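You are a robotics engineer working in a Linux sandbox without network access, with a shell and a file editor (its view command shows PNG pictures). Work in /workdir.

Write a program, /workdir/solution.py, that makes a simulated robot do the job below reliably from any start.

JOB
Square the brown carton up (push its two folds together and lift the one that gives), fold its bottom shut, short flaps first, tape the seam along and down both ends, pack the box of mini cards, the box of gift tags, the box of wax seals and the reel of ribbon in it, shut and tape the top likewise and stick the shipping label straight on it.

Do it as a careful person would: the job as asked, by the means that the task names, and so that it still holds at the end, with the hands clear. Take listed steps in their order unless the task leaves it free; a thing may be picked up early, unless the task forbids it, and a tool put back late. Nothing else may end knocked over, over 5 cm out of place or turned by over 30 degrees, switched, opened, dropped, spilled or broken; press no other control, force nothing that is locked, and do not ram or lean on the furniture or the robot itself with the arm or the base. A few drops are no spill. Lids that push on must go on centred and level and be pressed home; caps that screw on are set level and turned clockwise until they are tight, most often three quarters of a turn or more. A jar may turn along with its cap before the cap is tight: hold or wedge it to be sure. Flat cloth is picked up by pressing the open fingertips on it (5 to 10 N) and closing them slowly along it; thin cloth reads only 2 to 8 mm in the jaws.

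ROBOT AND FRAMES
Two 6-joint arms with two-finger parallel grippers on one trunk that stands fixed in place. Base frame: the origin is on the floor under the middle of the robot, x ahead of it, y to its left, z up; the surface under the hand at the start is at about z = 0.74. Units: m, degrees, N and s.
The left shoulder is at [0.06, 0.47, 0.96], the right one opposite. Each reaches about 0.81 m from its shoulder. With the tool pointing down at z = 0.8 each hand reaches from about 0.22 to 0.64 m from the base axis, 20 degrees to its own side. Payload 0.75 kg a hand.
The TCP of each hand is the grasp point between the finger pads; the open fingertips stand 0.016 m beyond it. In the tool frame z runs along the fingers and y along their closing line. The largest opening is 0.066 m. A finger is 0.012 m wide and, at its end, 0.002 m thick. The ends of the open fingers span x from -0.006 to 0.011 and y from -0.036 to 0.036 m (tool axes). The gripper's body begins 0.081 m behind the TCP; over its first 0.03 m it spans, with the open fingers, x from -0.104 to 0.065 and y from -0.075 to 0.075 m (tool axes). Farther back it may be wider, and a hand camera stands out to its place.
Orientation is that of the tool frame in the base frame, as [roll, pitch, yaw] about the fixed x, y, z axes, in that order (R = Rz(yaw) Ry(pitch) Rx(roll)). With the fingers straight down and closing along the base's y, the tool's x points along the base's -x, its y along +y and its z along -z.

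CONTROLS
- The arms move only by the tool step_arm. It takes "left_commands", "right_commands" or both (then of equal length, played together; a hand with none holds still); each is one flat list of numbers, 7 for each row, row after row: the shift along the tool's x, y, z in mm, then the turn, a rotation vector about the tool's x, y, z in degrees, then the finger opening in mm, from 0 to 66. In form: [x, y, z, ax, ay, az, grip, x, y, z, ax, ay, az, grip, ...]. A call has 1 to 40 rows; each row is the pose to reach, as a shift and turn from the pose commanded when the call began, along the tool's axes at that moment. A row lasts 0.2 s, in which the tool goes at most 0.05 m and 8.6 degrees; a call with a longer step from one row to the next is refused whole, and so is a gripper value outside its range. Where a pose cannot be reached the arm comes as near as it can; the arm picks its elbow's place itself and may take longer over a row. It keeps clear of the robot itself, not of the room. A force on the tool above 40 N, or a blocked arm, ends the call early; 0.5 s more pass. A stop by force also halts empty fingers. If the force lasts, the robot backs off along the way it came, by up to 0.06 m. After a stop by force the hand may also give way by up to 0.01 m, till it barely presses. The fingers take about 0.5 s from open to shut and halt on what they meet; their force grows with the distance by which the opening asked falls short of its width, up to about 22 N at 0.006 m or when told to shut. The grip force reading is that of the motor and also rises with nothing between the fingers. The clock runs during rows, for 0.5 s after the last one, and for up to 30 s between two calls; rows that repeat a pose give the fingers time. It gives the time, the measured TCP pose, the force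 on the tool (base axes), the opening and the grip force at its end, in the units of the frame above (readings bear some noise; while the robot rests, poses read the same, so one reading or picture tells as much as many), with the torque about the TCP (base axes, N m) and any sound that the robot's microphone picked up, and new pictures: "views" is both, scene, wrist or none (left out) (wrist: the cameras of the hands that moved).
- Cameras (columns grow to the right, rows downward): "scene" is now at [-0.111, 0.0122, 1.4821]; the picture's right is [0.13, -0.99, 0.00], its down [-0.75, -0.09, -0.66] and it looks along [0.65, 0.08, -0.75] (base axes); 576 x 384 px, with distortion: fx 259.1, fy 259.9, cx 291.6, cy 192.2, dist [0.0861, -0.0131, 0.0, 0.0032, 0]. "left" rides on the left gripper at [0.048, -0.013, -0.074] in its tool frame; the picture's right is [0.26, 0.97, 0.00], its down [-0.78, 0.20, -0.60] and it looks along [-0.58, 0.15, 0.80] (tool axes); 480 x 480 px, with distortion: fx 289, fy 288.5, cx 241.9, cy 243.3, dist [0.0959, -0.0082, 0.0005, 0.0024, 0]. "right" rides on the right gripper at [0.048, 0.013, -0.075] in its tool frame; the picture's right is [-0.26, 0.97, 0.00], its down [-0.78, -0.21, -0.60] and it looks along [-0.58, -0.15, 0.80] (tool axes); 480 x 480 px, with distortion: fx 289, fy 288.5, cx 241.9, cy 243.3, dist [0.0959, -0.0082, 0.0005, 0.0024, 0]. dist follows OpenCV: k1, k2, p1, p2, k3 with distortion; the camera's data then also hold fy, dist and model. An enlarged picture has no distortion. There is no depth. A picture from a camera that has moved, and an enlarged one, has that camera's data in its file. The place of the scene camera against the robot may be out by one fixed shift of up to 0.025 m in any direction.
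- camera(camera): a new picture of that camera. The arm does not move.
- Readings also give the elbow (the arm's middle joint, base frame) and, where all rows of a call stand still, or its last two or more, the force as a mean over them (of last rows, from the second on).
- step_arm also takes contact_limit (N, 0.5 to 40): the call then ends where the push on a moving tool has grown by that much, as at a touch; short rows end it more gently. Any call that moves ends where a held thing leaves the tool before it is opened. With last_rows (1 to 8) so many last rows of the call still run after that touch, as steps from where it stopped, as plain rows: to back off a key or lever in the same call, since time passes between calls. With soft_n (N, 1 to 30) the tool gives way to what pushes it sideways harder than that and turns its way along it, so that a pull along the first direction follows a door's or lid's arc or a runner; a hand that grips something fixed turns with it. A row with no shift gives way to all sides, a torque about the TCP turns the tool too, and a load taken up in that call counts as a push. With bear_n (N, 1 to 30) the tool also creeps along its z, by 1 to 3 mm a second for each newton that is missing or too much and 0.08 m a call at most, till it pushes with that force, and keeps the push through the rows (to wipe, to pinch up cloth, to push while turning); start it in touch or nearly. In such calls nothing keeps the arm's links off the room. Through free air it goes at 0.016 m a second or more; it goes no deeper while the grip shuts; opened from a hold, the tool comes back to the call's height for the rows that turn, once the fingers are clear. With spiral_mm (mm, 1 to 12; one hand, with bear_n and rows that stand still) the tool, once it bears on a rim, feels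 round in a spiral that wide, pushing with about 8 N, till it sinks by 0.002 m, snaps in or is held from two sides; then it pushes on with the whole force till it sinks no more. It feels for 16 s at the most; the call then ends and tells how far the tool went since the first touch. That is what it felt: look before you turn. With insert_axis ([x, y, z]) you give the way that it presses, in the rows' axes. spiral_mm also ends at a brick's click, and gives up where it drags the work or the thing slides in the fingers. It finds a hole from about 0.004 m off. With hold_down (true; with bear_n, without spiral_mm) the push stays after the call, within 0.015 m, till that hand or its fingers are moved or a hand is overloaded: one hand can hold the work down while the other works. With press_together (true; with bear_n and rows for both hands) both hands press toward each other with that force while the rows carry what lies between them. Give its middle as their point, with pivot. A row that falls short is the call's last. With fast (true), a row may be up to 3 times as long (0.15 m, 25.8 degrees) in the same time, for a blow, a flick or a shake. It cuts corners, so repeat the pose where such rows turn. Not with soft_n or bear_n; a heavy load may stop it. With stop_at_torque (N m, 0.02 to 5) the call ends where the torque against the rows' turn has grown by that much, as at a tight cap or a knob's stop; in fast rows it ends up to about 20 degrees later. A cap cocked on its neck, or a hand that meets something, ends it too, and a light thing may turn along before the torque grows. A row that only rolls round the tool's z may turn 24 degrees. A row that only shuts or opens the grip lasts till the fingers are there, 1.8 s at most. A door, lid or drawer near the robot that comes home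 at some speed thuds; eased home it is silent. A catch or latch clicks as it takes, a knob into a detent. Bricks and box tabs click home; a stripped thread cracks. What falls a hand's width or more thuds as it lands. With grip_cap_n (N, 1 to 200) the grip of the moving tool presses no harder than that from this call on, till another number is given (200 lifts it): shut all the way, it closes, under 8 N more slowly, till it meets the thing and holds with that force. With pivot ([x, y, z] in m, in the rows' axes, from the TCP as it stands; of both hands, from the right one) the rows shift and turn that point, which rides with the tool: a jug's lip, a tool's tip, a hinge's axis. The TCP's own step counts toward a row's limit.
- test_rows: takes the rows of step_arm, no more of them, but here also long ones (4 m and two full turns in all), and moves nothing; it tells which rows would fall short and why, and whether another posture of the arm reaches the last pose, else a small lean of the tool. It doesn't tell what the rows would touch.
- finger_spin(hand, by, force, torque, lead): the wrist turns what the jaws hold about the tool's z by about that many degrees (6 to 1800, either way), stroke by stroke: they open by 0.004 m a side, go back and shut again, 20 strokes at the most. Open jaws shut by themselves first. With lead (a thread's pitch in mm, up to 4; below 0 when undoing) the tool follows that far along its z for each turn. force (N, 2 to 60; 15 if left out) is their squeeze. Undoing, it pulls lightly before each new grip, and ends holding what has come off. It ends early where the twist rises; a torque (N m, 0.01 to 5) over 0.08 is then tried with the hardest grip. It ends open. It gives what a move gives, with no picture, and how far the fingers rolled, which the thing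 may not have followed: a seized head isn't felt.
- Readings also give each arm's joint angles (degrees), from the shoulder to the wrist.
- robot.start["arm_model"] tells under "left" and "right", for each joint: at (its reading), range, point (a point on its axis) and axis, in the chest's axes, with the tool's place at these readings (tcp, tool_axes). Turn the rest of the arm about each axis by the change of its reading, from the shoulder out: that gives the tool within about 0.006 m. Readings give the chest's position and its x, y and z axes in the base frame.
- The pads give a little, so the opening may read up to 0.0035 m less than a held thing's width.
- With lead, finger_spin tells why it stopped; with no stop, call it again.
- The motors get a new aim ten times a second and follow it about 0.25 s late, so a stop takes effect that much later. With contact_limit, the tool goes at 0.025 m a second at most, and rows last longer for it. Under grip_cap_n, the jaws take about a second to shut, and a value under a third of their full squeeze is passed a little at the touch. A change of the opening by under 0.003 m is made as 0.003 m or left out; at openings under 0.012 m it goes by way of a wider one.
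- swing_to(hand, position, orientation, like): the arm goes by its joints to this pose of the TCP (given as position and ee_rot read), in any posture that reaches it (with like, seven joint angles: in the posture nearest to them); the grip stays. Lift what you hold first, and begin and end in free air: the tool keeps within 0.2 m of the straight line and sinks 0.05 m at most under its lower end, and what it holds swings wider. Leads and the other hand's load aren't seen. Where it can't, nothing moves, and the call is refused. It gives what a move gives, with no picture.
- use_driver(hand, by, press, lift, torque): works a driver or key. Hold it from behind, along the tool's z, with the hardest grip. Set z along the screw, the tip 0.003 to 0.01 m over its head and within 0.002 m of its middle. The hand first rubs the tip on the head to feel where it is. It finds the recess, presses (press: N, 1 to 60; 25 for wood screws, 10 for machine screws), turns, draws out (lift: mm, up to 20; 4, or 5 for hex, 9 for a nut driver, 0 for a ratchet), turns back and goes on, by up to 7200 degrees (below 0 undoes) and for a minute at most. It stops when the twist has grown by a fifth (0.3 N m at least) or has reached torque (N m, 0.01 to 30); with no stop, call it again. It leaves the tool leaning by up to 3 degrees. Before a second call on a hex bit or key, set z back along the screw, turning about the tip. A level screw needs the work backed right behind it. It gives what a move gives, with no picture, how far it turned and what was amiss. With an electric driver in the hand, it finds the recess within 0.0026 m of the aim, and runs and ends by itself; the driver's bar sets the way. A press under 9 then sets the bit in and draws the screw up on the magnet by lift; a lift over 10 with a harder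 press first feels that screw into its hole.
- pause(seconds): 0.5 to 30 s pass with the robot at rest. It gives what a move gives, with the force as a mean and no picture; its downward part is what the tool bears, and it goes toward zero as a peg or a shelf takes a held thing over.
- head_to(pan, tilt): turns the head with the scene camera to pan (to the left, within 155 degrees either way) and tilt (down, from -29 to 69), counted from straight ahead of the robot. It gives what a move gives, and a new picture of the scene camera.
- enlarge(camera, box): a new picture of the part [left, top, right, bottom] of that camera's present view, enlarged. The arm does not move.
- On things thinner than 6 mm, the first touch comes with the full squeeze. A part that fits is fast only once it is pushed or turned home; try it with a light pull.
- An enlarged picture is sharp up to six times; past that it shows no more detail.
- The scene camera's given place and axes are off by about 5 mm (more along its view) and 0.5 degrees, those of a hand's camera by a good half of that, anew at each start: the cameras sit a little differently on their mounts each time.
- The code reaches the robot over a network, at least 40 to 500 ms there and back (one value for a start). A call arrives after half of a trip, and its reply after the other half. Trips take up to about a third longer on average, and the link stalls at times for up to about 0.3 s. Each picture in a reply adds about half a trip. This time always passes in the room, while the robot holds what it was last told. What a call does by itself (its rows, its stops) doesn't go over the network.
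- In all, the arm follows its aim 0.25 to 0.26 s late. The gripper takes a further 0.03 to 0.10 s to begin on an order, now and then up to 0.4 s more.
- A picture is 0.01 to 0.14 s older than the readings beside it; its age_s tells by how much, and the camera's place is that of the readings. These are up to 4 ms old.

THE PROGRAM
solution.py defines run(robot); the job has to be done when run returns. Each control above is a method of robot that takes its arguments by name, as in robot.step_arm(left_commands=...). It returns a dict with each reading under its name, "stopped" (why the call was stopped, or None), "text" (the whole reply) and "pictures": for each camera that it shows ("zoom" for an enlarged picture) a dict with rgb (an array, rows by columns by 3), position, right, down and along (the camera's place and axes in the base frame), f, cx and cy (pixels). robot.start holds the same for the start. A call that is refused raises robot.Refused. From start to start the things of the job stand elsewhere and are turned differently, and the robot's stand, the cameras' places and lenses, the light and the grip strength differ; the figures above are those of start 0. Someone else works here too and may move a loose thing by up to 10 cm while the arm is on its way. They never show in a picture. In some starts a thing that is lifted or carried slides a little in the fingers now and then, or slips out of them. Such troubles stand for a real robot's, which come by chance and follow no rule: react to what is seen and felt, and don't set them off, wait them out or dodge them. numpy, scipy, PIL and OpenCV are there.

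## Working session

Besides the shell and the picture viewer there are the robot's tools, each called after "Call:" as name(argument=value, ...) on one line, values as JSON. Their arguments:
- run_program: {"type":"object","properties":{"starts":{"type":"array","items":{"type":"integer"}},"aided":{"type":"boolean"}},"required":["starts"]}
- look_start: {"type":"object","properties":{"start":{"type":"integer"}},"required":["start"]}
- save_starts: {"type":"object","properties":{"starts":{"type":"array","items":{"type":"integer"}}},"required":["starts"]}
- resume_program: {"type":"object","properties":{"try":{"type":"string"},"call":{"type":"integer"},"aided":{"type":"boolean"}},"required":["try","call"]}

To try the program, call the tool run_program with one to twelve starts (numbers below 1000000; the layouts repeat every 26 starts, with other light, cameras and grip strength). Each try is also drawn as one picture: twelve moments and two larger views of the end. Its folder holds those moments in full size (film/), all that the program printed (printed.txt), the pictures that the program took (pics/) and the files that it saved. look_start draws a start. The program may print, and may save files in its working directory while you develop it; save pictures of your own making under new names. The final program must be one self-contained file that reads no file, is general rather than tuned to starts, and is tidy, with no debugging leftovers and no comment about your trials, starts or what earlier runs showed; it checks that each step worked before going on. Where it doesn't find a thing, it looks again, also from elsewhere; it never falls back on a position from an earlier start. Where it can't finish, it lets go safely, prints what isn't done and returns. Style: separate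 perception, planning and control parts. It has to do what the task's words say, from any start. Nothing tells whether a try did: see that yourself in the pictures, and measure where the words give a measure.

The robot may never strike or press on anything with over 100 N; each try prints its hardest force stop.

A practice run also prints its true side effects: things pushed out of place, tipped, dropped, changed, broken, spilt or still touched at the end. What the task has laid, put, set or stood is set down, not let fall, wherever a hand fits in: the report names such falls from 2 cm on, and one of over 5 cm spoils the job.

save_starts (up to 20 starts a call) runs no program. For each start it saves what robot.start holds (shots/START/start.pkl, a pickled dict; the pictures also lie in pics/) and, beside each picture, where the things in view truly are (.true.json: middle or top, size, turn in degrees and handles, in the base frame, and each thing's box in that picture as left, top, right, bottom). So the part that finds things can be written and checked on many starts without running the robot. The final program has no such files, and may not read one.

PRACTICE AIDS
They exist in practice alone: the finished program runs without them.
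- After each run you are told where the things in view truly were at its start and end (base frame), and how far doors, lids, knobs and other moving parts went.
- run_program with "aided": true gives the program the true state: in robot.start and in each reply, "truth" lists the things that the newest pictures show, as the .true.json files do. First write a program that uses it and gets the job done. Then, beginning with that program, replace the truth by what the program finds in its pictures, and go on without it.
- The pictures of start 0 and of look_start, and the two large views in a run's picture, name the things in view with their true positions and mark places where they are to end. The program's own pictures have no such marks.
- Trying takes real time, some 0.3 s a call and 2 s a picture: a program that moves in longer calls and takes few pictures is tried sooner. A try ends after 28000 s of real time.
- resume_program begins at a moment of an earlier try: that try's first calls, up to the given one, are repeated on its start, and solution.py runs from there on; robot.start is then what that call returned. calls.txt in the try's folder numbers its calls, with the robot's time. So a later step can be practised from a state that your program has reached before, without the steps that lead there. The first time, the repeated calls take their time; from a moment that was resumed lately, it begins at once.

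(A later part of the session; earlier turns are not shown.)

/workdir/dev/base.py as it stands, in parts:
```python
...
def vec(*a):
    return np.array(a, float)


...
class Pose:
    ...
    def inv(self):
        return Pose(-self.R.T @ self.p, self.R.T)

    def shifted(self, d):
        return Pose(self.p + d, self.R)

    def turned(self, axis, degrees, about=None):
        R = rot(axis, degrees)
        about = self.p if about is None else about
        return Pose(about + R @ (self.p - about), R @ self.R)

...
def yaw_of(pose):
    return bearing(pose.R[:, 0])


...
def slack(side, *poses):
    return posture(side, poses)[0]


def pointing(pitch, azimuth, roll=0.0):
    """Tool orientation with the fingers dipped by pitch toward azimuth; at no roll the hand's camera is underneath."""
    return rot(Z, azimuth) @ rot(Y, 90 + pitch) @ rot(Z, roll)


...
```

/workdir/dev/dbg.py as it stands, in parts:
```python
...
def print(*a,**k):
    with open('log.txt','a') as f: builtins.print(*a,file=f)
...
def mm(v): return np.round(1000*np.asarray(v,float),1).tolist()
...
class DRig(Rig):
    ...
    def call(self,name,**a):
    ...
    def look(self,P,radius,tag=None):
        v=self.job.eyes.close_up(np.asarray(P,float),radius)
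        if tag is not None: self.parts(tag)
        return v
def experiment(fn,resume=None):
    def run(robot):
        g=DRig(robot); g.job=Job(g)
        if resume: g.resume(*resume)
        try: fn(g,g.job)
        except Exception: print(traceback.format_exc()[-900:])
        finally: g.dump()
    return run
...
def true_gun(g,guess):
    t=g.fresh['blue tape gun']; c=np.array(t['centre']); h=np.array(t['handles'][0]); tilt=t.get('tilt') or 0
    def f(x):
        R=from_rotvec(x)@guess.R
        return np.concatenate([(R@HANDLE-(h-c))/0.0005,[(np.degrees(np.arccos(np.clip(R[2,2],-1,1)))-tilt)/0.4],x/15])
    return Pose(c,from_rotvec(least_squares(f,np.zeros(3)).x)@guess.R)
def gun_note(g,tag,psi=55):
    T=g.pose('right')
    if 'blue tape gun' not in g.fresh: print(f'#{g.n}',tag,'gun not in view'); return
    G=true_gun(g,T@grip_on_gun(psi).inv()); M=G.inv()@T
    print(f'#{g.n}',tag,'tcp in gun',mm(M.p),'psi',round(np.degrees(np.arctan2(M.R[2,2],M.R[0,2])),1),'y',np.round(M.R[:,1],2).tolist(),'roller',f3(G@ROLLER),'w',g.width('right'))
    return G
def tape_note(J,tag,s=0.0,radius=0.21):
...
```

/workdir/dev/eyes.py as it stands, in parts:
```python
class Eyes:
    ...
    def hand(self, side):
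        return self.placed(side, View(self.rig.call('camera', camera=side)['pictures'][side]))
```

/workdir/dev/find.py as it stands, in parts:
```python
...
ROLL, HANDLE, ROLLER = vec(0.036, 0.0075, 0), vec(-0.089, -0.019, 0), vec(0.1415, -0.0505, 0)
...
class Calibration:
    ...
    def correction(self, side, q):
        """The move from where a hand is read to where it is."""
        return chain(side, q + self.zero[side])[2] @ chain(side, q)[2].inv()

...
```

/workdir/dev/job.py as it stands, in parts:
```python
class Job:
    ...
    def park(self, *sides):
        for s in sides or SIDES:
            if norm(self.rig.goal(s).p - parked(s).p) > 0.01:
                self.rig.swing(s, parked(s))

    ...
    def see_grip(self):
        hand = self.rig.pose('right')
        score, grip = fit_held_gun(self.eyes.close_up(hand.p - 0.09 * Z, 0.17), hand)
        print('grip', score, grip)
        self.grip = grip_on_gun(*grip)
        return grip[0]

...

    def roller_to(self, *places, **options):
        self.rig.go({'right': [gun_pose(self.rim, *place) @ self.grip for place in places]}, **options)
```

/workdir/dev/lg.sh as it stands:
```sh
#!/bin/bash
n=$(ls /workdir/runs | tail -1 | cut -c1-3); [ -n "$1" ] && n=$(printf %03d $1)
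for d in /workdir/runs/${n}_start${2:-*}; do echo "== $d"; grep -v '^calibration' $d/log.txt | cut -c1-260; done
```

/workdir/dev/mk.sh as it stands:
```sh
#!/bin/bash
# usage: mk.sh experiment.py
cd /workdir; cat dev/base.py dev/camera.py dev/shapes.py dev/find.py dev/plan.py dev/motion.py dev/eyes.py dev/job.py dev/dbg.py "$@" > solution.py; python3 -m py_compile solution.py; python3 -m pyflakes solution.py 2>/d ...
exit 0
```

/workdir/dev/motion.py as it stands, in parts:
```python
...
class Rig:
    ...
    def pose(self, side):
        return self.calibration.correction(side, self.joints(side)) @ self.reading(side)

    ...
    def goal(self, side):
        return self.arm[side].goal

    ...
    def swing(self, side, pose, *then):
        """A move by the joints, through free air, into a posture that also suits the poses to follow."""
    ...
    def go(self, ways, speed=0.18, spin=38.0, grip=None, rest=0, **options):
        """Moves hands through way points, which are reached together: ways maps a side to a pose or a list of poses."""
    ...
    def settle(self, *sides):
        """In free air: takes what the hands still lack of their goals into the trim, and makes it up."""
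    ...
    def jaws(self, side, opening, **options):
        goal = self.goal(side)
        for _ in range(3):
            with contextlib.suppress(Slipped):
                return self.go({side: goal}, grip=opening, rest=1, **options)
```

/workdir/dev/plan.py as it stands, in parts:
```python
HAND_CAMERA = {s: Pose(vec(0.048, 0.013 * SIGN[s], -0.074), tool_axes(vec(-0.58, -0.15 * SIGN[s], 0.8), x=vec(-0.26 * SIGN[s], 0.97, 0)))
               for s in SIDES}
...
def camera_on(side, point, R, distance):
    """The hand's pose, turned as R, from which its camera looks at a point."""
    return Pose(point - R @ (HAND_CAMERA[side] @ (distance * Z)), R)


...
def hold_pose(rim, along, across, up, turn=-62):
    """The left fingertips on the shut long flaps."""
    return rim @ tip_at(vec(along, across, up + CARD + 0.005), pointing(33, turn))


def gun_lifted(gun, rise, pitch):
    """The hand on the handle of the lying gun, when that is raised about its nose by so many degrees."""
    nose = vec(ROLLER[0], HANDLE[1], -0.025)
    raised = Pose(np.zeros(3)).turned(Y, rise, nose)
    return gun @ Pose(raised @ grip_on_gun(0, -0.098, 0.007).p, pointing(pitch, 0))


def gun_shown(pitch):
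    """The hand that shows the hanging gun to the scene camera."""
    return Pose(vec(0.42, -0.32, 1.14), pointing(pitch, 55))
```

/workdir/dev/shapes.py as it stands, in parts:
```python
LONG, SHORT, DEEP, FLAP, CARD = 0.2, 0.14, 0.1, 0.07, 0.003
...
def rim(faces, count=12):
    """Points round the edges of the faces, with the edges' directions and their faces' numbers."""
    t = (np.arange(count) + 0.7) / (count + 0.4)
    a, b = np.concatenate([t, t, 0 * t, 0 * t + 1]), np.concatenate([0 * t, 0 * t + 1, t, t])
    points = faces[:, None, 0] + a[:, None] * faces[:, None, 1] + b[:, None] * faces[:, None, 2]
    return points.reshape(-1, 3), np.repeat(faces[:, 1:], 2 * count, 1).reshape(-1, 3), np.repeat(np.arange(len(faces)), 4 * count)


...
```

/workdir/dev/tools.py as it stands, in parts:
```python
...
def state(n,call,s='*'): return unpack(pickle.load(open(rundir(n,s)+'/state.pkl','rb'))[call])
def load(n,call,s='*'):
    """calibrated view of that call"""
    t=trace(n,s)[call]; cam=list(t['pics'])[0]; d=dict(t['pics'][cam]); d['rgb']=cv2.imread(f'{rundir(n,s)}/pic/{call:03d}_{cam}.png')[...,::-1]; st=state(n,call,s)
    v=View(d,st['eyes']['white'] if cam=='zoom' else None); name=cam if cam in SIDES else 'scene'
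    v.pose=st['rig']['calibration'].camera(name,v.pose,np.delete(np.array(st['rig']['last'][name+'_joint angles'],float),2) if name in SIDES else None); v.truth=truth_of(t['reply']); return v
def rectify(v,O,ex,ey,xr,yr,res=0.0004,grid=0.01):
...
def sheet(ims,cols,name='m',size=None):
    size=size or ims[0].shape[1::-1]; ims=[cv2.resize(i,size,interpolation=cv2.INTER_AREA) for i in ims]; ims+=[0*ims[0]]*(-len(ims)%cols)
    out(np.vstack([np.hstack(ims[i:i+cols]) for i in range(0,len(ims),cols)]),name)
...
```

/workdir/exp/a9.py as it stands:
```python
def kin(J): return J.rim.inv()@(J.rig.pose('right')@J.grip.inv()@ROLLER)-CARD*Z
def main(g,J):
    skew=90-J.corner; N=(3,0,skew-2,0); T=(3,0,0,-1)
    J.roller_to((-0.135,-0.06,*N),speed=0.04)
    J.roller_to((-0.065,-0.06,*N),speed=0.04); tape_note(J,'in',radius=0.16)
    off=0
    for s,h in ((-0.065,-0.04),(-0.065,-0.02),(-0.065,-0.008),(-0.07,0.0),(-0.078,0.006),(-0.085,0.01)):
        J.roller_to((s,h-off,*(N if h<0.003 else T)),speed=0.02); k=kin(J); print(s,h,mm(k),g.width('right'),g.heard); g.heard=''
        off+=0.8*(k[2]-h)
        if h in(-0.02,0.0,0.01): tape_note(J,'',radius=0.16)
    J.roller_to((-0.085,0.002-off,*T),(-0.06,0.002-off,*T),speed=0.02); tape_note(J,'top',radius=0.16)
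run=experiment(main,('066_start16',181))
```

View /workdir/out/m1.png

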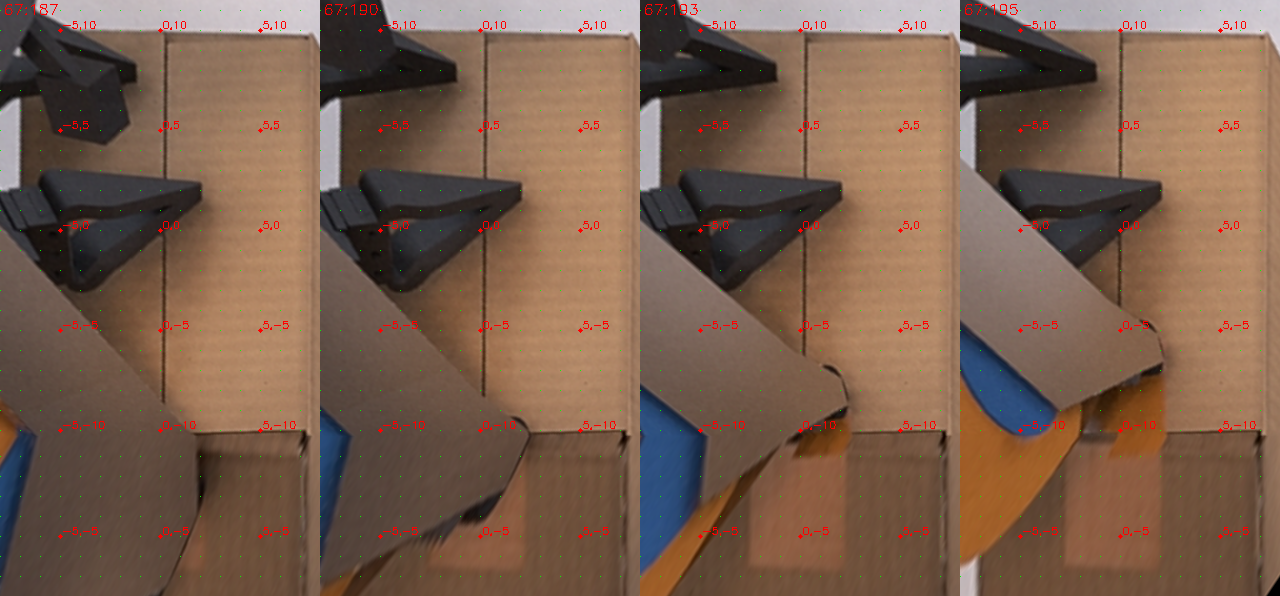

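View /workdir/out/m.png

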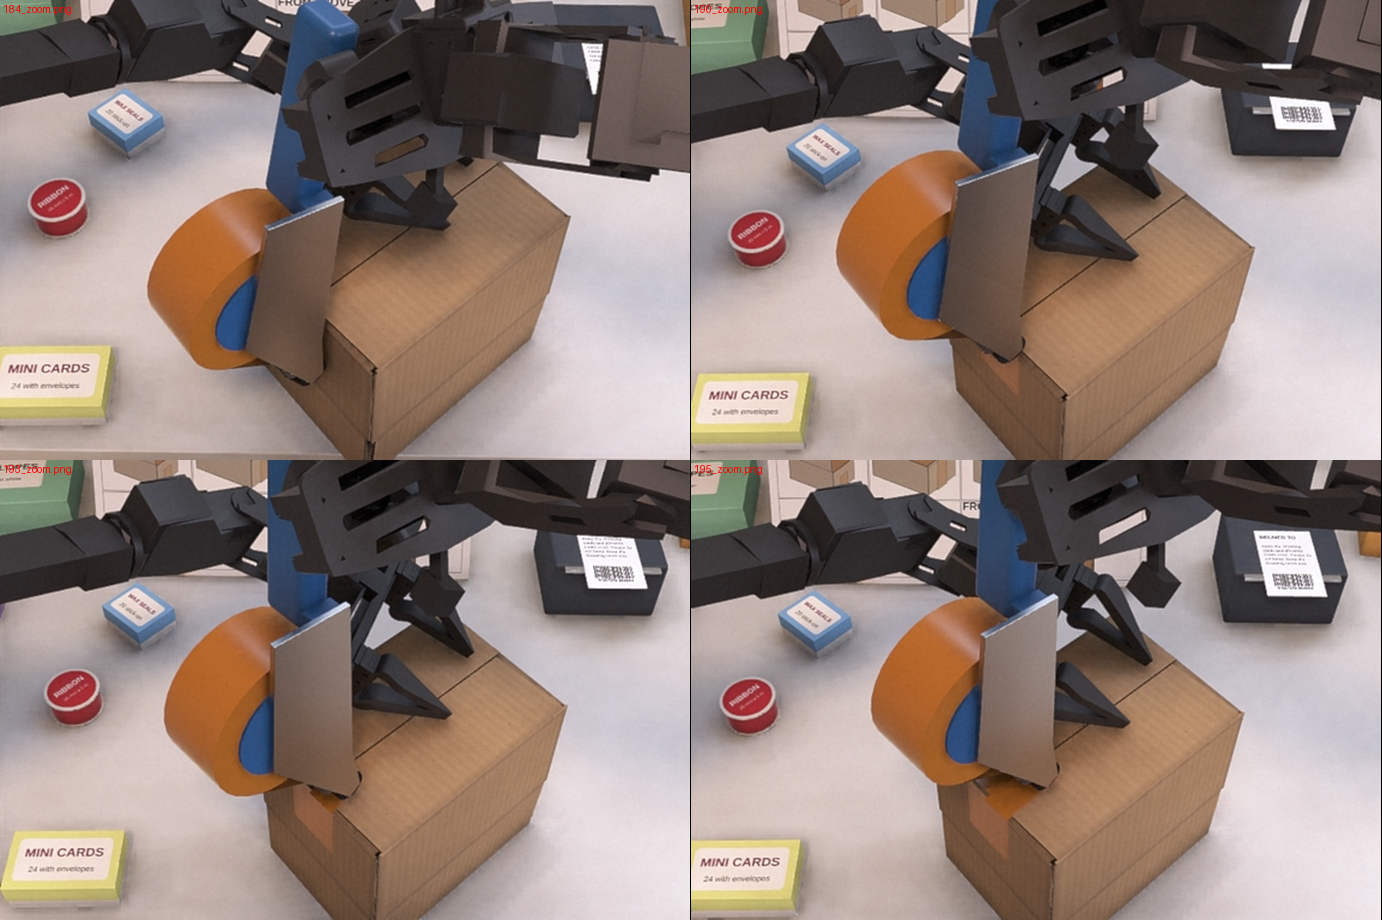

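```bash
cd /workdir; cat exp/a8.py; cat dev/tools.py; grep -n "ROLLER\|HANDLE\|def grip_on_gun" -A0 dev/find.py; sed -n '/def grip_on_gun/,/^def find_flat/p' dev/find.py
```

```text
def main(g,J):
    J.see_standing((0,92,0,92),4)
    J.fold_long_flaps()
    J.take_gun()
    J.roller_to((0,0.04,3,-0.11),(-0.15,0.04,3,-0.06),(-0.145,0.02),(-0.14,-0.045))
    g.settle('right'); tape_note(J,'pre')
    J.roller_to((-0.1,-0.045),speed=0.04); tape_note(J,'in 15')
    J.roller_to((-0.083,-0.045),speed=0.04); tape_note(J,'in 32')
    J.roller_to((-0.083,-0.005),speed=0.04); tape_note(J,'up')
    J.roller_to((-0.098,0.015),(-0.098,0.028),speed=0.04,rest=1)
    J.roller_to((-0.088,0.025),(-0.088,0.0),(-0.07,0.0),speed=0.04); tape_note(J,'top')
run=experiment(main,('060_start16',140))
import sys,json,pickle,glob
exec(''.join(open('/workdir/dev/'+f+'.py').read() for f in ('base','camera','shapes','find','plan','motion','eyes','job','dbg')))
print=builtins.print
def load_png(path):
    d=json.load(open(path[:-4]+'.json')); d['rgb']=cv2.imread(path)[...,::-1]; return View(d)
def rundir(n,s='*'): return sorted(glob.glob(f'/workdir/runs/{n:03d}_start{s}'))[0]
def trace(n,s='*'): return {t['n']:t for t in pickle.load(open(rundir(n,s)+'/trace.pkl','rb'))}
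def state(n,call,s='*'): return unpack(pickle.load(open(rundir(n,s)+'/state.pkl','rb'))[call])
def load(n,call,s='*'):
    """calibrated view of that call"""
    t=trace(n,s)[call]; cam=list(t['pics'])[0]; d=dict(t['pics'][cam]); d['rgb']=cv2.imread(f'{rundir(n,s)}/pic/{call:03d}_{cam}.png')[...,::-1]; st=state(n,call,s)
    v=View(d,st['eyes']['white'] if cam=='zoom' else None); name=cam if cam in SIDES else 'scene'
    v.pose=st['rig']['calibration'].camera(name,v.pose,np.delete(np.array(st['rig']['last'][name+'_joint angles'],float),2) if name in SIDES else None); v.truth=truth_of(t['reply']); return v
def rectify(v,O,ex,ey,xr,yr,res=0.0004,grid=0.01):
    xs=np.arange(xr[0],xr[1],res); ys=np.arange(yr[1],yr[0],-res)
    P=O+xs[None,:,None]*ex+ys[:,None,None]*ey
    uv=v.project(P).astype(np.float32)
    im=cv2.remap(np.ascontiguousarray(v.rgb),uv[...,0],uv[...,1],cv2.INTER_CUBIC)
    if grid:
        for gx in np.arange(np.ceil(xr[0]/grid),xr[1]/grid):
            for gy in np.arange(np.ceil(yr[0]/grid),yr[1]/grid):
                u,w=int(round((gx*grid-xr[0])/res)),int(round((yr[1]-gy*grid)/res))
                big=gx%5==0 and gy%5==0
                cv2.circle(im,(u,w),2 if big else 0,(255,0,0) if big else (0,255,0),-1)
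                if big: cv2.putText(im,f'{int(gx)},{int(gy)}',(u+2,w-2),0,0.35,(255,0,0))
    return im
def out(im,name='m'): cv2.imwrite(f'/workdir/out/{name}.png',np.ascontiguousarray(im[...,::-1]))
def draw(v,faces,im=None,col=(0,255,0),reach=0.004,k=1):
    im=np.ascontiguousarray(v.rgb).copy() if im is None else im
    if k!=1 and im.shape==v.rgb.shape: im=cv2.resize(im,None,fx=k,fy=k,interpolation=cv2.INTER_CUBIC)
    use,n,px,w,sc=match_edges(v,faces,reach); P=v.project(rim(faces)[0][use])
    for a,b,ww in zip(P,px,w):
        cv2.circle(im,tuple(np.round((a+.5)*k*4-2).astype(int)),5,col if ww>0.2 else (255,0,0),-1,cv2.LINE_AA,2)
    return im
def dots(v,pts,im=None,col=(0,255,0)):
    im=np.ascontiguousarray(v.rgb).copy() if im is None else im
    for a in v.project(np.reshape(pts,(-1,3))): cv2.circle(im,tuple(np.round(a*4).clip(-1e5,1e5).astype(int)),5,col,-1,cv2.LINE_AA,2)
    return im
def sheet(ims,cols,name='m',size=None):
    size=size or ims[0].shape[1::-1]; ims=[cv2.resize(i,size,interpolation=cv2.INTER_AREA) for i in ims]; ims+=[0*ims[0]]*(-len(ims)%cols)
    out(np.vstack([np.hstack(ims[i:i+cols]) for i in range(0,len(ims),cols)]),name)
def layout(s):
    T={}
    for f in glob.glob(f'/workdir/shots/{s}/pics/*.true.json'): T.update({x['name']:x for x in json.load(open(f))['things']})
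    return T
7:ROLL, HANDLE, ROLLER = vec(0.036, 0.0075, 0), vec(-0.089, -0.019, 0), vec(0.1415, -0.0505, 0)
--
81:    yaw = bearing(core.p - handle.mean(0)) - np.degrees(np.arcsin((ROLL - HANDLE)[1] / out))
--
85:def grip_on_gun(angle, along=-0.102, up=0.0):
--
87:    return Pose(vec(along, HANDLE[1], up), tool_axes(vec(cos(angle), 0, sin(angle)), y=Y))
--
94:    handle = HANDLE + np.array(list(itertools.product((-1, 1), repeat=3))) * (0.064, 0.0105, 0.015)
def grip_on_gun(angle, along=-0.102, up=0.0):
    """The hand on the gun's handle, in the gun's frame; the angle counts from the handle toward the roll's axis."""
    return Pose(vec(along, HANDLE[1], up), tool_axes(vec(cos(angle), 0, sin(angle)), y=Y))


def fit_held_gun(view, hand):
    """How the gun sits between the fingers, from the outlines of its handle and roll: the score and the grip's numbers."""
    turns = np.arange(0, 360, 10)
    roll = np.array([ROLL + 0.055 * heading(a) + z * Z for a in turns for z in (-0.024, 0.024)])
    handle = HANDLE + np.array(list(itertools.product((-1, 1), repeat=3))) * (0.064, 0.0105, 0.015)
    blue, orange = hue_like(view.colours, 178, 0.3), hue_like(view.colours, 0, 0.75)
    hidden = ramp(view.light, -1.0, -1.4) * (1 - blue) * (1 - orange)
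    parts = [(handle, np.cumsum(2 * blue - 1 + hidden, 1)), (roll, np.cumsum(2 * orange - 1 + blue + hidden, 1))]

    def score(grip):
        gun, total = hand @ grip_on_gun(*grip).inv(), 0.0
        for points, sums in parts:
            hull = cv2.convexHull(np.float32(view.project(gun @ points)))[:, 0].astype(float)
            step = np.roll(hull, -1, 0) - hull
            line = (hull[:, None] + np.linspace(0.01, 0.99, 50)[:, None] * step[:, None]) - (0.5, 0)
            total += map_coordinates(sums, (line[..., 1], line[..., 0]), order=1, mode='nearest').mean(1) @ step[:, 1]
        return total / view.scale(gun.p) ** 2 / 0.013

    start, unit_step = vec(max(range(0, 100, 4), key=lambda angle: score((angle,))), -0.102, 0), vec(3, 0.006, 0.006)
    fit = minimize(lambda x: -score(start + x * unit_step), np.zeros(3), method='Nelder-Mead',
                   options=dict(initial_simplex=np.vstack([np.zeros(3), np.eye(3)]), xatol=0.02, fatol=1e-4))
    return -fit.fun, start + fit.x * unit_step


def flat_carton(x, y, yaw):
    """The flat carton with its middle there and its back wall toward yaw."""
    way = heading(yaw)
    return Carton(Pose(vec(x, y, TABLE + 0.0052), np.column_stack([way, -Z, np.cross(Z, way)])), 2.0)


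def find_flat(view):
```

```bash
cd /workdir; cat > exp/a9.py <<'EOF'
def kin(J): return J.rim.inv()@(J.rig.pose('right')@J.grip.inv()@ROLLER)-CARD*Z
def main(g,J):
    skew=90-J.corner; T=(3,0,0,-1)
    print('goal',mm(J.rim.inv()@(g.goal('right')@J.grip.inv()@ROLLER)-CARD*Z))
    h=(J.rim.inv()@(g.goal('right')@J.grip.inv()@ROLLER)-CARD*Z)[2]
    J.roller_to((-0.03,h,*T),speed=0.025); tape_note(J,'top',radius=0.16)
    g.go({'left':[hold_pose(J.rim,0.045,0.0,0.02),hold_pose(J.rim,0.03,0.06,0.03,-70)]},speed=0.08)
    g.go({'left':hold_pose(J.rim,0,0.055,0.02,-75)},grip=66)
    g.go({'left':hold_pose(J.rim,0,0.055,-0.028,-75)},speed=0.05); tape_note(J,'hold2',radius=0.16)
    J.roller_to((0.03,h,*T),speed=0.03); tape_note(J,'top',radius=0.16)
    J.roller_to((0.1,h,*T),speed=0.03); tape_note(J,'top',radius=0.16)
run=experiment(main,('067_start16',195))
EOF
dev/mk.sh exp/a9.py
```

```text
(no output)
```

Call:
resume_program(try="067_start16", call=195, aided=true)

```text
start 16: the program ran to its end; ended at 308 s after 10 calls; force stops 0; side effects: order back bottom is still touched; order gun is still touched; picture: runs/068_start16/film.png
truly, at the start (base frame, m): brown carton middle [0.44, 0.0, 0.741], turned -90.0 degrees; box of mini cards middle [0.299, 0.243, 0.757], turned -88.0 degrees; brown carton inside top [0.395, 0.0, 0.813], turned -90.0 degrees; box of gift tags middle [0.345, 0.384, 0.754], turned -103.0 degrees; box of wax seals middle [0.606, 0.231, 0.755], turned -131.0 degrees; reel of ribbon middle [0.492, 0.278, 0.754], turned -41.0 degrees; shipping label middle [0.648, -0.27, 0.815], turned -90.0 degrees; brown carton back bottom flap middle [0.355, -0.14, 0.75], turned to 0.0 degrees (shut 90.0, open 0.0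); brown carton front bottom flap middle [0.355, 0.0, 0.741], turned to 0.0 degrees (shut 90.0, open 0.0); brown carton back wall middle [0.44, -0.14, 0.75], turned to 178.0 degrees (shut 90.0, open 0.0); brown carton left bottom flap middle [0.358, 0.03, 0.747], turned to 0.0 degrees (shut 90.0, open 0.0); brown carton left wall middle [0.44, 0.03, 0.747], turned to 2.0 degrees (shut 90.0, open 0.0); brown carton back top flap middle [0.525, -0.14, 0.75], turned to 0.0 degrees (shut 90.0, open 0.0); brown carton front top flap middle [0.525, 0.0, 0.741], turned to 0.0 degrees (shut 90.0, open 0.0); brown carton left top flap middle [0.522, 0.03, 0.747], turned to 0.0 degrees (shut 90.0, open 0.0); blue tape gun middle [0.474, -0.416, 0.769], turned 10.0 degrees
truly, at the end (base frame, m): brown carton middle [0.296, -0.093, 0.86], turned -47.0 degrees; box of mini cards middle [0.299, 0.243, 0.757], turned -88.0 degrees; brown carton inside top [0.349, -0.044, 0.905], turned -47.0 degrees; box of gift tags middle [0.345, 0.384, 0.754], turned -103.0 degrees; box of wax seals middle [0.606, 0.231, 0.755], turned -131.0 degrees; reel of ribbon middle [0.492, 0.278, 0.754], turned -41.0 degrees; shipping label middle [0.648, -0.27, 0.815], turned -90.0 degrees; brown carton back bottom flap middle [0.379, -0.024, 0.91], turned to 90.4 degrees (shut 90.0, open 0.0); brown carton back wall middle [0.405, 0.0, 0.86], turned to 92.8 degrees (shut 90.0, open 0.0); brown carton left bottom flap middle [0.305, 0.001, 0.907], turned to 90.4 degrees (shut 90.0, open 0.0); brown carton right bottom flap middle [0.397, -0.094, 0.906], turned to 91.9 degrees (shut 90.0, open 0.0); brown carton front bottom flap middle [0.322, -0.069, 0.91], turned to 90.3 degrees (shut 90.0, open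 0.0); brown carton left wall middle [0.282, 0.028, 0.86], turned to 87.2 degrees (shut 90.0, open 0.0); brown carton right wall middle [0.42, -0.121, 0.86], turned to 87.2 degrees (shut 90.0, open 0.0); blue tape gun middle [0.394, -0.087, 1.069], turned 131.0 degrees; brown carton left top flap middle [0.282, 0.028, 0.778], turned to -0.0 degrees (shut 90.0, open 0.0)
truly, parts that move: brown carton back bottom flap turns from 90 (shut) to 0 (open) degrees: 0 at the start, 0 to 90.4 on the way, 90.4 at the end; brown carton front bottom flap turns from 90 (shut) to 0 (open) degrees: 0 at the start, 0 to 90.4 on the way, 90.3 at the end; brown carton back wall turns from 90 (shut) to 0 (open) degrees: 178 at the start, 92.8 to 178 on the way, 92.8 at the end; brown carton left bottom flap turns from 90 (shut) to 0 (open) degrees: 0 at the start, 0 to 90.4 on the way, 90.4 at the end; brown carton left wall turns from 90 (shut) to 0 (open) degrees: 2 at the start, 2 to 87.2 on the way, 87.2 at the end; brown carton back top flap turns from 90 (shut) to 0 (open) degrees: 0 at the start, 0 to 0 on the way, 0 at the end; brown carton front top flap turns from 90 (shut) to 0 (open) degrees: 0 at the start, 0 to 2.9 on the way, 1.6 at the end; brown carton left top flap turns from 90 (shut) to 0 (open) degrees: 0 at the start, 0 to 0 on the way, -0 at the end
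```

```bash
cd /workdir; dev/lg.sh; python3 dev/mm.py 2 1.2 - L4
```

```text
== /workdir/runs/068_start16
goal [-60.0, 0.0, -12.1]
  #196 step_arm stopped=None ['heard: rip']
#197 top kin roller [-48.9, 6.5, 12.5] w 0.0217 F [-10.0, 12.0, 10.0] carton [350.6, -46.8] -47.0 bb=90.4 fb=90.4 ft=1.5 TRUE roller [-41.9, 4.2, 10.7] beta 5.6 side 0.0 heard: rip
  #198 step_arm stopped=None ['heard: rip']
#201 hold2 kin roller [-38.3, 7.9, 12.5] w 0.0217 F [-4.0, 8.0, 6.0] carton [350.6, -46.8] -47.0 bb=90.4 fb=90.3 TRUE roller [-31.8, 3.4, 10.5] beta 4.4 side 0.0 heard: rip
  #202 step_arm stopped=None ['heard: rip, rip']
#203 top kin roller [22.3, 7.1, 13.2] w 0.0217 F [-6.0, 13.0, 10.0] carton [350.6, -46.8] -47.0 bb=90.4 fb=90.3 TRUE roller [27.4, 3.0, 10.3] beta 4.8 side 0.0 heard: rip, rip
  #204 step_arm stopped=None ['heard: rip, rip']
#205 top kin roller [92.8, 9.0, 14.1] w 0.0217 F [-2.0, 11.0, 6.0] carton [350.6, -46.8] -47.0 bb=90.4 fb=90.3 TRUE roller [100.5, 3.6, 11.1] beta 3.6 side 0.0 heard: rip, rip
wall 28 s, sim 307.4 calls 205
/workdir/runs/068_start16 4 (1382, 920)
```

View /workdir/out/m.png

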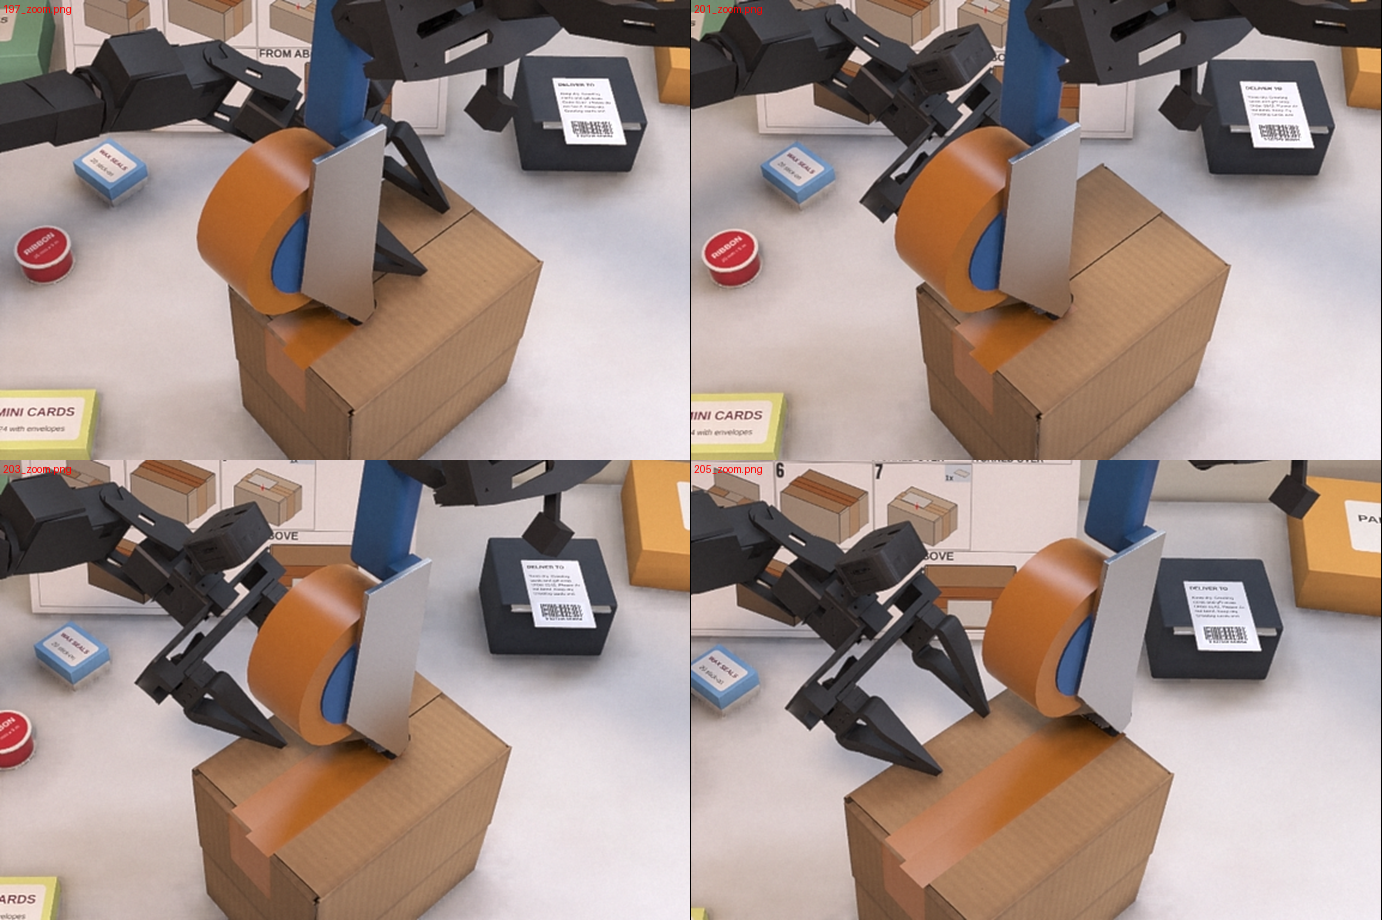

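```bash
cd /workdir; cat > exp/a9.py <<'EOF'
def kin(J): return J.rim.inv()@(J.rig.pose('right')@J.grip.inv()@ROLLER)-CARD*Z
def main(g,J):
    skew=90-J.corner; t=skew+1.5
    J.roller_to((0.104,-0.008,3,0,0,-1),(0.104,0.016),speed=0.03)
    J.roller_to((0.11,0.018,20),(0.118,0.018,45),(0.126,0.016,65,0,t),speed=0.04,spin=20); tape_note(J,'lean',radius=0.2)
    J.roller_to((0.126,-0.004,65,0,t),speed=0.03); tape_note(J,'low',radius=0.2)
    J.roller_to((0.097,-0.004,65,0,t),speed=0.03); tape_note(J,'in',radius=0.2)
    J.roller_to((0.097,-0.04,65,0,t),speed=0.02); tape_note(J,'down',radius=0.2)
    J.roller_to((0.11,-0.044,45,0,t),(0.125,-0.046,25,0,t),speed=0.03,spin=20); tape_note(J,'cut',radius=0.2)
    J.roller_to((0.15,-0.03,20,0,t),(0.15,0.04,3),speed=0.05,spin=20); tape_note(J,'away',radius=0.2)
run=experiment(main,('068_start16',205))
EOF
dev/mk.sh exp/a9.py
```

```text
(no output)
```

Call:
resume_program(try="068_start16", call=205, aided=true)

```text
start 16: the program ran to its end; ended at 335 s after 13 calls; force stops 0; side effects: order back bottom is still touched; order gun is still touched; picture: runs/069_start16/film.png
truly, at the start (base frame, m): brown carton middle [0.44, 0.0, 0.741], turned -90.0 degrees; box of mini cards middle [0.299, 0.243, 0.757], turned -88.0 degrees; brown carton inside top [0.395, 0.0, 0.813], turned -90.0 degrees; box of gift tags middle [0.345, 0.384, 0.754], turned -103.0 degrees; box of wax seals middle [0.606, 0.231, 0.755], turned -131.0 degrees; reel of ribbon middle [0.492, 0.278, 0.754], turned -41.0 degrees; shipping label middle [0.648, -0.27, 0.815], turned -90.0 degrees; brown carton back bottom flap middle [0.355, -0.14, 0.75], turned to 0.0 degrees (shut 90.0, open 0.0); brown carton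 front bottom flap middle [0.355, 0.0, 0.741], turned to 0.0 degrees (shut 90.0, open 0.0); brown carton back wall middle [0.44, -0.14, 0.75], turned to 178.0 degrees (shut 90.0, open 0.0); brown carton left bottom flap middle [0.358, 0.03, 0.747], turned to 0.0 degrees (shut 90.0, open 0.0); brown carton left wall middle [0.44, 0.03, 0.747], turned to 2.0 degrees (shut 90.0, open 0.0); brown carton back top flap middle [0.525, -0.14, 0.75], turned to 0.0 degrees (shut 90.0, open 0.0); brown carton front top flap middle [0.525, 0.0, 0.741], turned to 0.0 degrees (shut 90.0, open 0.0); brown carton left top flap middle [0.522, 0.03, 0.747], turned to 0.0 degrees (shut 90.0, open 0.0); blue tape gun middle [0.474, -0.416, 0.769], turned 10.0 degrees
truly, at the end (base frame, m): brown carton middle [0.298, -0.091, 0.86], turned -47.0 degrees; box of mini cards middle [0.299, 0.243, 0.757], turned -88.0 degrees; brown carton inside top [0.351, -0.042, 0.905], turned -47.0 degrees; box of gift tags middle [0.345, 0.384, 0.754], turned -103.0 degrees; box of wax seals middle [0.606, 0.231, 0.755], turned -131.0 degrees; reel of ribbon middle [0.492, 0.278, 0.754], turned -41.0 degrees; shipping label middle [0.648, -0.27, 0.815], turned -90.0 degrees; brown carton back bottom flap middle [0.381, -0.022, 0.91], turned to 90.4 degrees (shut 90.0, open 0.0); brown carton back wall middle [0.407, 0.002, 0.86], turned to 92.8 degrees (shut 90.0, open 0.0); brown carton left bottom flap middle [0.307, 0.003, 0.907], turned to 90.4 degrees (shut 90.0, open 0.0); brown carton right bottom flap middle [0.399, -0.092, 0.906], turned to 91.9 degrees (shut 90.0, open 0.0); brown carton front bottom flap middle [0.324, -0.066, 0.91], turned to 90.3 degrees (shut 90.0, open 0.0); brown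 carton left wall middle [0.284, 0.03, 0.86], turned to 87.2 degrees (shut 90.0, open 0.0); brown carton right wall middle [0.422, -0.119, 0.86], turned to 87.2 degrees (shut 90.0, open 0.0); blue tape gun middle [0.433, -0.131, 1.1], turned 161.0 degrees; brown carton left top flap middle [0.284, 0.03, 0.778], turned to -0.0 degrees (shut 90.0, open 0.0)
truly, parts that move: brown carton back bottom flap turns from 90 (shut) to 0 (open) degrees: 0 at the start, 0 to 90.4 on the way, 90.4 at the end; brown carton front bottom flap turns from 90 (shut) to 0 (open) degrees: 0 at the start, 0 to 90.4 on the way, 90.3 at the end; brown carton back wall turns from 90 (shut) to 0 (open) degrees: 178 at the start, 92.8 to 178 on the way, 92.8 at the end; brown carton left bottom flap turns from 90 (shut) to 0 (open) degrees: 0 at the start, 0 to 90.4 on the way, 90.4 at the end; brown carton left wall turns from 90 (shut) to 0 (open) degrees: 2 at the start, 2 to 87.2 on the way, 87.2 at the end; brown carton back top flap turns from 90 (shut) to 0 (open) degrees: 0 at the start, 0 to 0 on the way, 0 at the end; brown carton front top flap turns from 90 (shut) to 0 (open) degrees: 0 at the start, 0 to 1.6 on the way, 1.6 at the end; brown carton left top flap turns from 90 (shut) to 0 (open) degrees: 0 at the start, 0 to 0 on the way, -0 at the end
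```

```bash
cd /workdir; dev/lg.sh; python3 dev/mm.py 3 0.9 - L6
```

```text
== /workdir/runs/069_start16
#208 lean kin roller [129.3, -3.3, 24.4] w 0.0217 F [-13.0, -12.0, -6.0] carton [350.6, -46.8] -47.0 bb=90.4 fb=90.3 TRUE roller [135.6, -7.0, 10.6] beta 62.0 side 1.0 
#210 low kin roller [125.8, -6.2, 8.5] w 0.0217 F [2.0, 1.0, 1.0] carton [350.6, -46.8] -47.0 bb=90.4 fb=90.3 TRUE roller [130.4, -9.3, -4.1] beta 63.3 side 1.0 
  #211 step_arm stopped=None ['heard: rip']
#212 in kin roller [110.6, -2.5, 9.9] w 0.0218 F [19.0, 11.0, -4.0] carton [352.6, -44.8] -47.0 bb=90.4 fb=90.3 TRUE roller [118.3, -8.7, -5.6] beta 61.9 side 1.0 heard: rip
#214 down kin roller [106.1, -3.6, -29.6] w 0.0223 F [4.0, -2.0, 1.0] carton [352.6, -44.8] -47.0 bb=90.4 fb=90.3 TRUE roller [118.6, -9.6, -53.8] beta 58.9 side 1.0 
#216 cut kin roller [122.7, -1.6, -38.3] w 0.0224 F [8.0, 12.0, -5.0] carton [352.6, -44.8] -47.0 bb=90.4 fb=90.3 TRUE roller [150.1, -8.5, -48.7] beta 20.4 side -1.0 
#218 away kin roller [146.3, 4.8, 47.4] w 0.0218 F [1.0, -1.0, -13.0] carton [352.6, -44.8] -47.0 bb=90.4 fb=90.3 TRUE roller [165.8, -0.3, 43.9] beta 1.3 side -1.0 
wall 63 s, sim 334.8 calls 218
/workdir/runs/069_start16 6 (1554, 690)
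```

View /workdir/out/m.png

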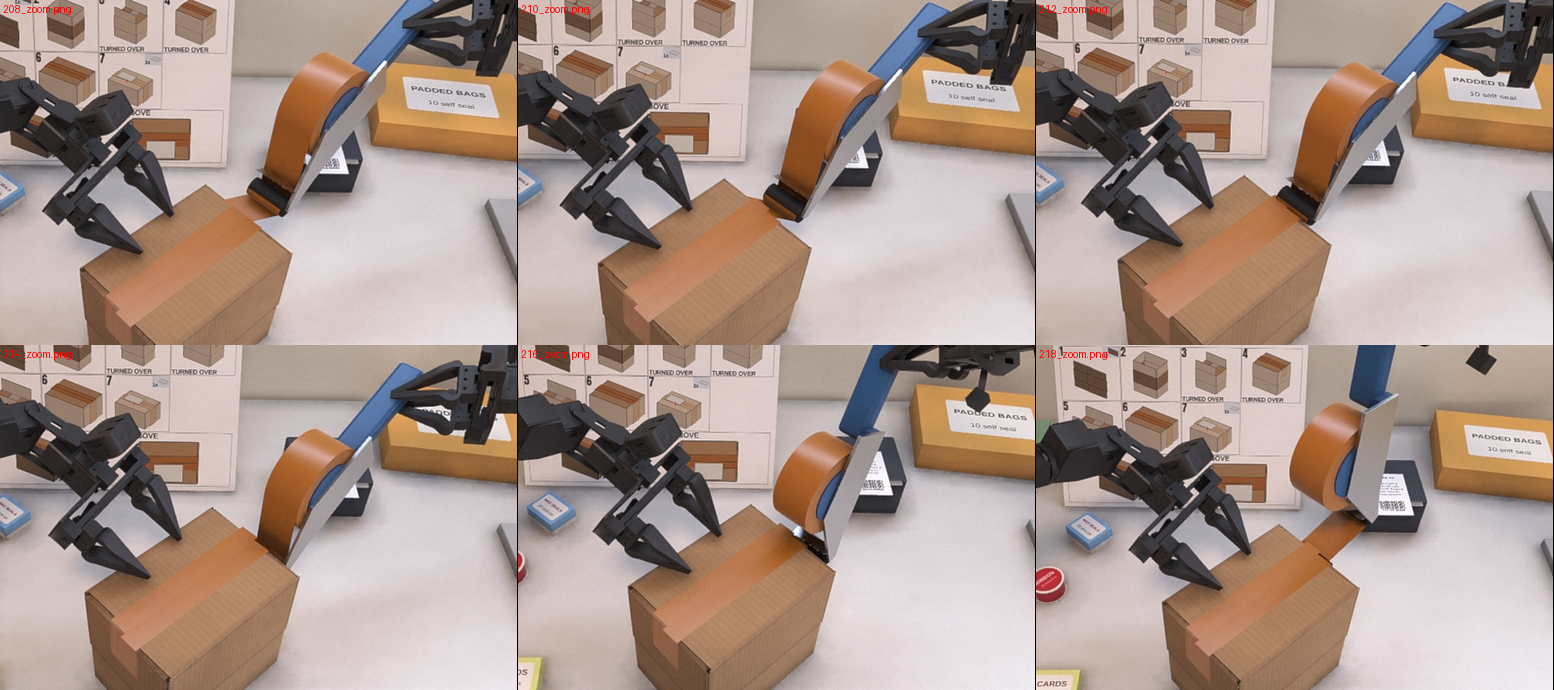

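```bash
cd /workdir; cat > /tmp/g.py <<'EOF'
exec(open('/workdir/dev/tools.py').read())
ims=[]
for run,n,z in ((68,205,-0.028),(69,218,-0.028),(69,210,0.0)):
    v=load(run,n); st=state(run,n); J=st['job']
    class G: pass
    g=G(); g.fresh=v.truth
    r=st['rig']; l=r['last']; q=np.delete(np.array(l['right_joint angles'],float),2)
    T=r['calibration'].correction('right',q)@Pose(l['right_position'],Rotation.from_euler('xyz',l['right_ee_rot'],degrees=True).as_matrix())
    Gp=true_gun(g,T@J['grip'].inv())
    ims.append(rectify(v,Gp@(ROLLER+z*Z),-Gp.R[:,1],-Gp.R[:,0],(-0.13,0.04),(-0.03,0.17),0.0004))
sheet(ims,3)
EOF
python3 /tmp/g.py
```

```text
(no output)
```

View /workdir/out/m.png

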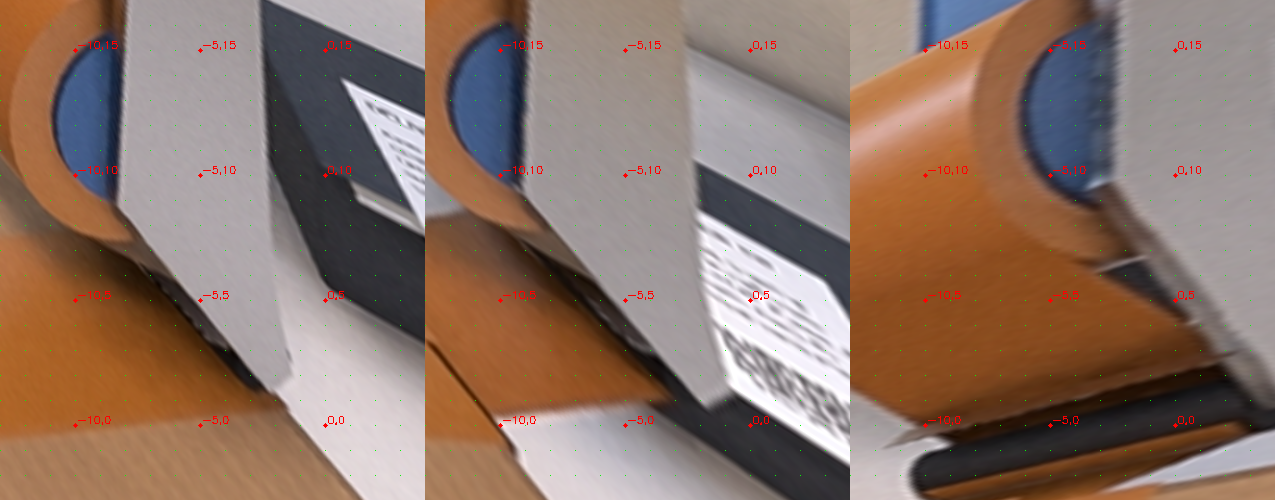

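```bash
cd /workdir; python3 - <<'EOF'
import re
p=open('dev/plan.py').read()
old=p[p.index('def gun_lifted'):p.index('def gun_shown')]
new='''PINCH = 0.01 * Z


def gun_lifted(gun, rise, pitch, held=vec(-0.096, HANDLE[1], -0.003)):
    """The hand on a point of the lying gun's handle, when that is raised about the gun's nose by so many degrees."""
    raised = Pose(np.zeros(3)).turned(Y, rise, vec(ROLLER[0], HANDLE[1], -0.025))
    return gun @ Pose(raised @ held, pointing(pitch, 0)) @ Pose(-PINCH)


'''
open('dev/plan.py','w').write(p.replace(old,new))
j=open('dev/job.py').read()
j=j.replace('''    def roller_to(self''','''    def put_gun(self):
        """Stands the gun on its nose where that lay, and lets it swing down between the fingers."""
        rig = self.rig
        rig.go({'right': gun_shown(33)}, spin=25)
        angle = self.see_grip()
        way = [gun_lifted(self.gun_home, rise, np.interp(rise, (0, 70), (78, 70 - angle)), self.grip @ PINCH) for rise in range(70, -1, -5)]
        rig.go({'right': [way[0].shifted(0.1 * Z), way[0].shifted(0.02 * Z)]}, spin=25)
        rig.settle('right')
        gun_note(rig, 'over')
        rig.go({'right': [pose.shifted(-0.002 * Z) for pose in way]}, speed=0.08, spin=25)
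        rig.jaws('right', 44)
        rig.go({'right': way[-1].shifted(0.12 * Z)}, speed=0.12)
        self.park('right')

    def roller_to(self''')
open('dev/job.py','w').write(j)
EOF
cat > exp/a9.py <<'EOF'
def kin(J): return J.rim.inv()@(J.rig.pose('right')@J.grip.inv()@ROLLER)-CARD*Z
def peek(g,J,s=0.103):
    P=J.rim@vec(s,0,-0.04); R=pointing(38,yaw_of(J.rim)+125,180)
    g.swing('right',camera_on('right',P,R,0.2)); g.call('pause',seconds=0.5); J.eyes.hand('right'); J.park('right')
def main(g,J):
    skew=90-J.corner; t=skew+1.5
    J.roller_to((0.092,-0.042,45,0,t),speed=0.03,spin=15); tape_note(J,'45',radius=0.2)
    J.roller_to((0.09,-0.048,32,0,t),speed=0.03,spin=15); tape_note(J,'32',radius=0.2)
    J.roller_to((0.09,-0.065,28,0,t),speed=0.03,spin=15); tape_note(J,'pull',radius=0.2)
    J.roller_to((0.14,-0.05,25,0,t),(0.15,0.04,3),speed=0.05,spin=20); tape_note(J,'away',radius=0.2)
    J.put_gun(); g.look(J.gun_home.p,0.2); print(g.fresh.get('blue tape gun'))
    peek(g,J)
run=experiment(main,('069_start16',214))
EOF
dev/mk.sh exp/a9.py; python3 - <<'EOF'
exec(open('/workdir/dev/tools.py').read())
J=state(69,214)['job']; rim=J['rim']
for roll in (0,180):
  for az in (100,125,150):
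    for p in (25,38,55):
        P=rim@vec(0.103,0,-0.04); R=pointing(p,yaw_of(rim)+az,roll); T=camera_on('right',P,R,0.2)
        print(roll,az,p,T.p.round(3),round(slack('right',T)),(rim.R.T@(R@HAND_CAMERA['right'].R)[:,2]).round(2))
print(J['grip']@PINCH)
EOF
```

```text
0 100 25 [ 0.351 -0.192  0.845] 31 [-0.02  0.98  0.19]
0 100 38 [ 0.349 -0.194  0.87 ] 35 [-0.02  1.   -0.04]
0 100 55 [ 0.352 -0.19   0.902] 48 [-0.01  0.95 -0.32]
0 125 25 [ 0.39  -0.217  0.845] 44 [-0.43  0.88  0.19]
0 125 38 [ 0.39 -0.22  0.87] 44 [-0.44  0.9  -0.04]
0 125 55 [ 0.391 -0.216  0.902] 58 [-0.41  0.85 -0.32]
0 150 25 [ 0.437 -0.224  0.845] 32 [-0.77  0.62  0.19]
0 150 38 [ 0.437 -0.227  0.87 ] 41 [-0.78  0.62 -0.04]
0 150 55 [ 0.436 -0.222  0.902] 48 [-0.73  0.6  -0.32]
180 100 25 [ 0.413 -0.166  0.969] 45 [-0.23  0.45 -0.86]
180 100 38 [ 0.427 -0.147  0.977] 61 [-0.2   0.24 -0.95]
180 100 55 [ 0.446 -0.121  0.98 ] 18 [-0.14 -0.04 -0.99]
180 125 25 [ 0.435 -0.168  0.969] 57 [-0.4   0.31 -0.86]
180 125 38 [ 0.44  -0.145  0.977] 58 [-0.28  0.14 -0.95]
180 125 55 [ 0.446 -0.113  0.98 ] 52 [-0.11 -0.1  -0.99]
180 150 25 [ 0.456 -0.16   0.969] 42 [-0.49  0.11 -0.86]
180 150 38 [ 0.451 -0.137  0.977] 45 [-0.31  0.01 -0.95]
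180 150 55 [ 0.443 -0.106  0.98 ] 43 [-0.06 -0.14 -0.99]
[-0.1082 -0.019  -0.0003]
```

```bash
cd /workdir; sed -i 's/R=pointing(38,yaw_of(J.rim)+125,180)/R=pointing(58,yaw_of(J.rim)+150,0)/' exp/a9.py; dev/mk.sh exp/a9.py
```

```text
(no output)
```

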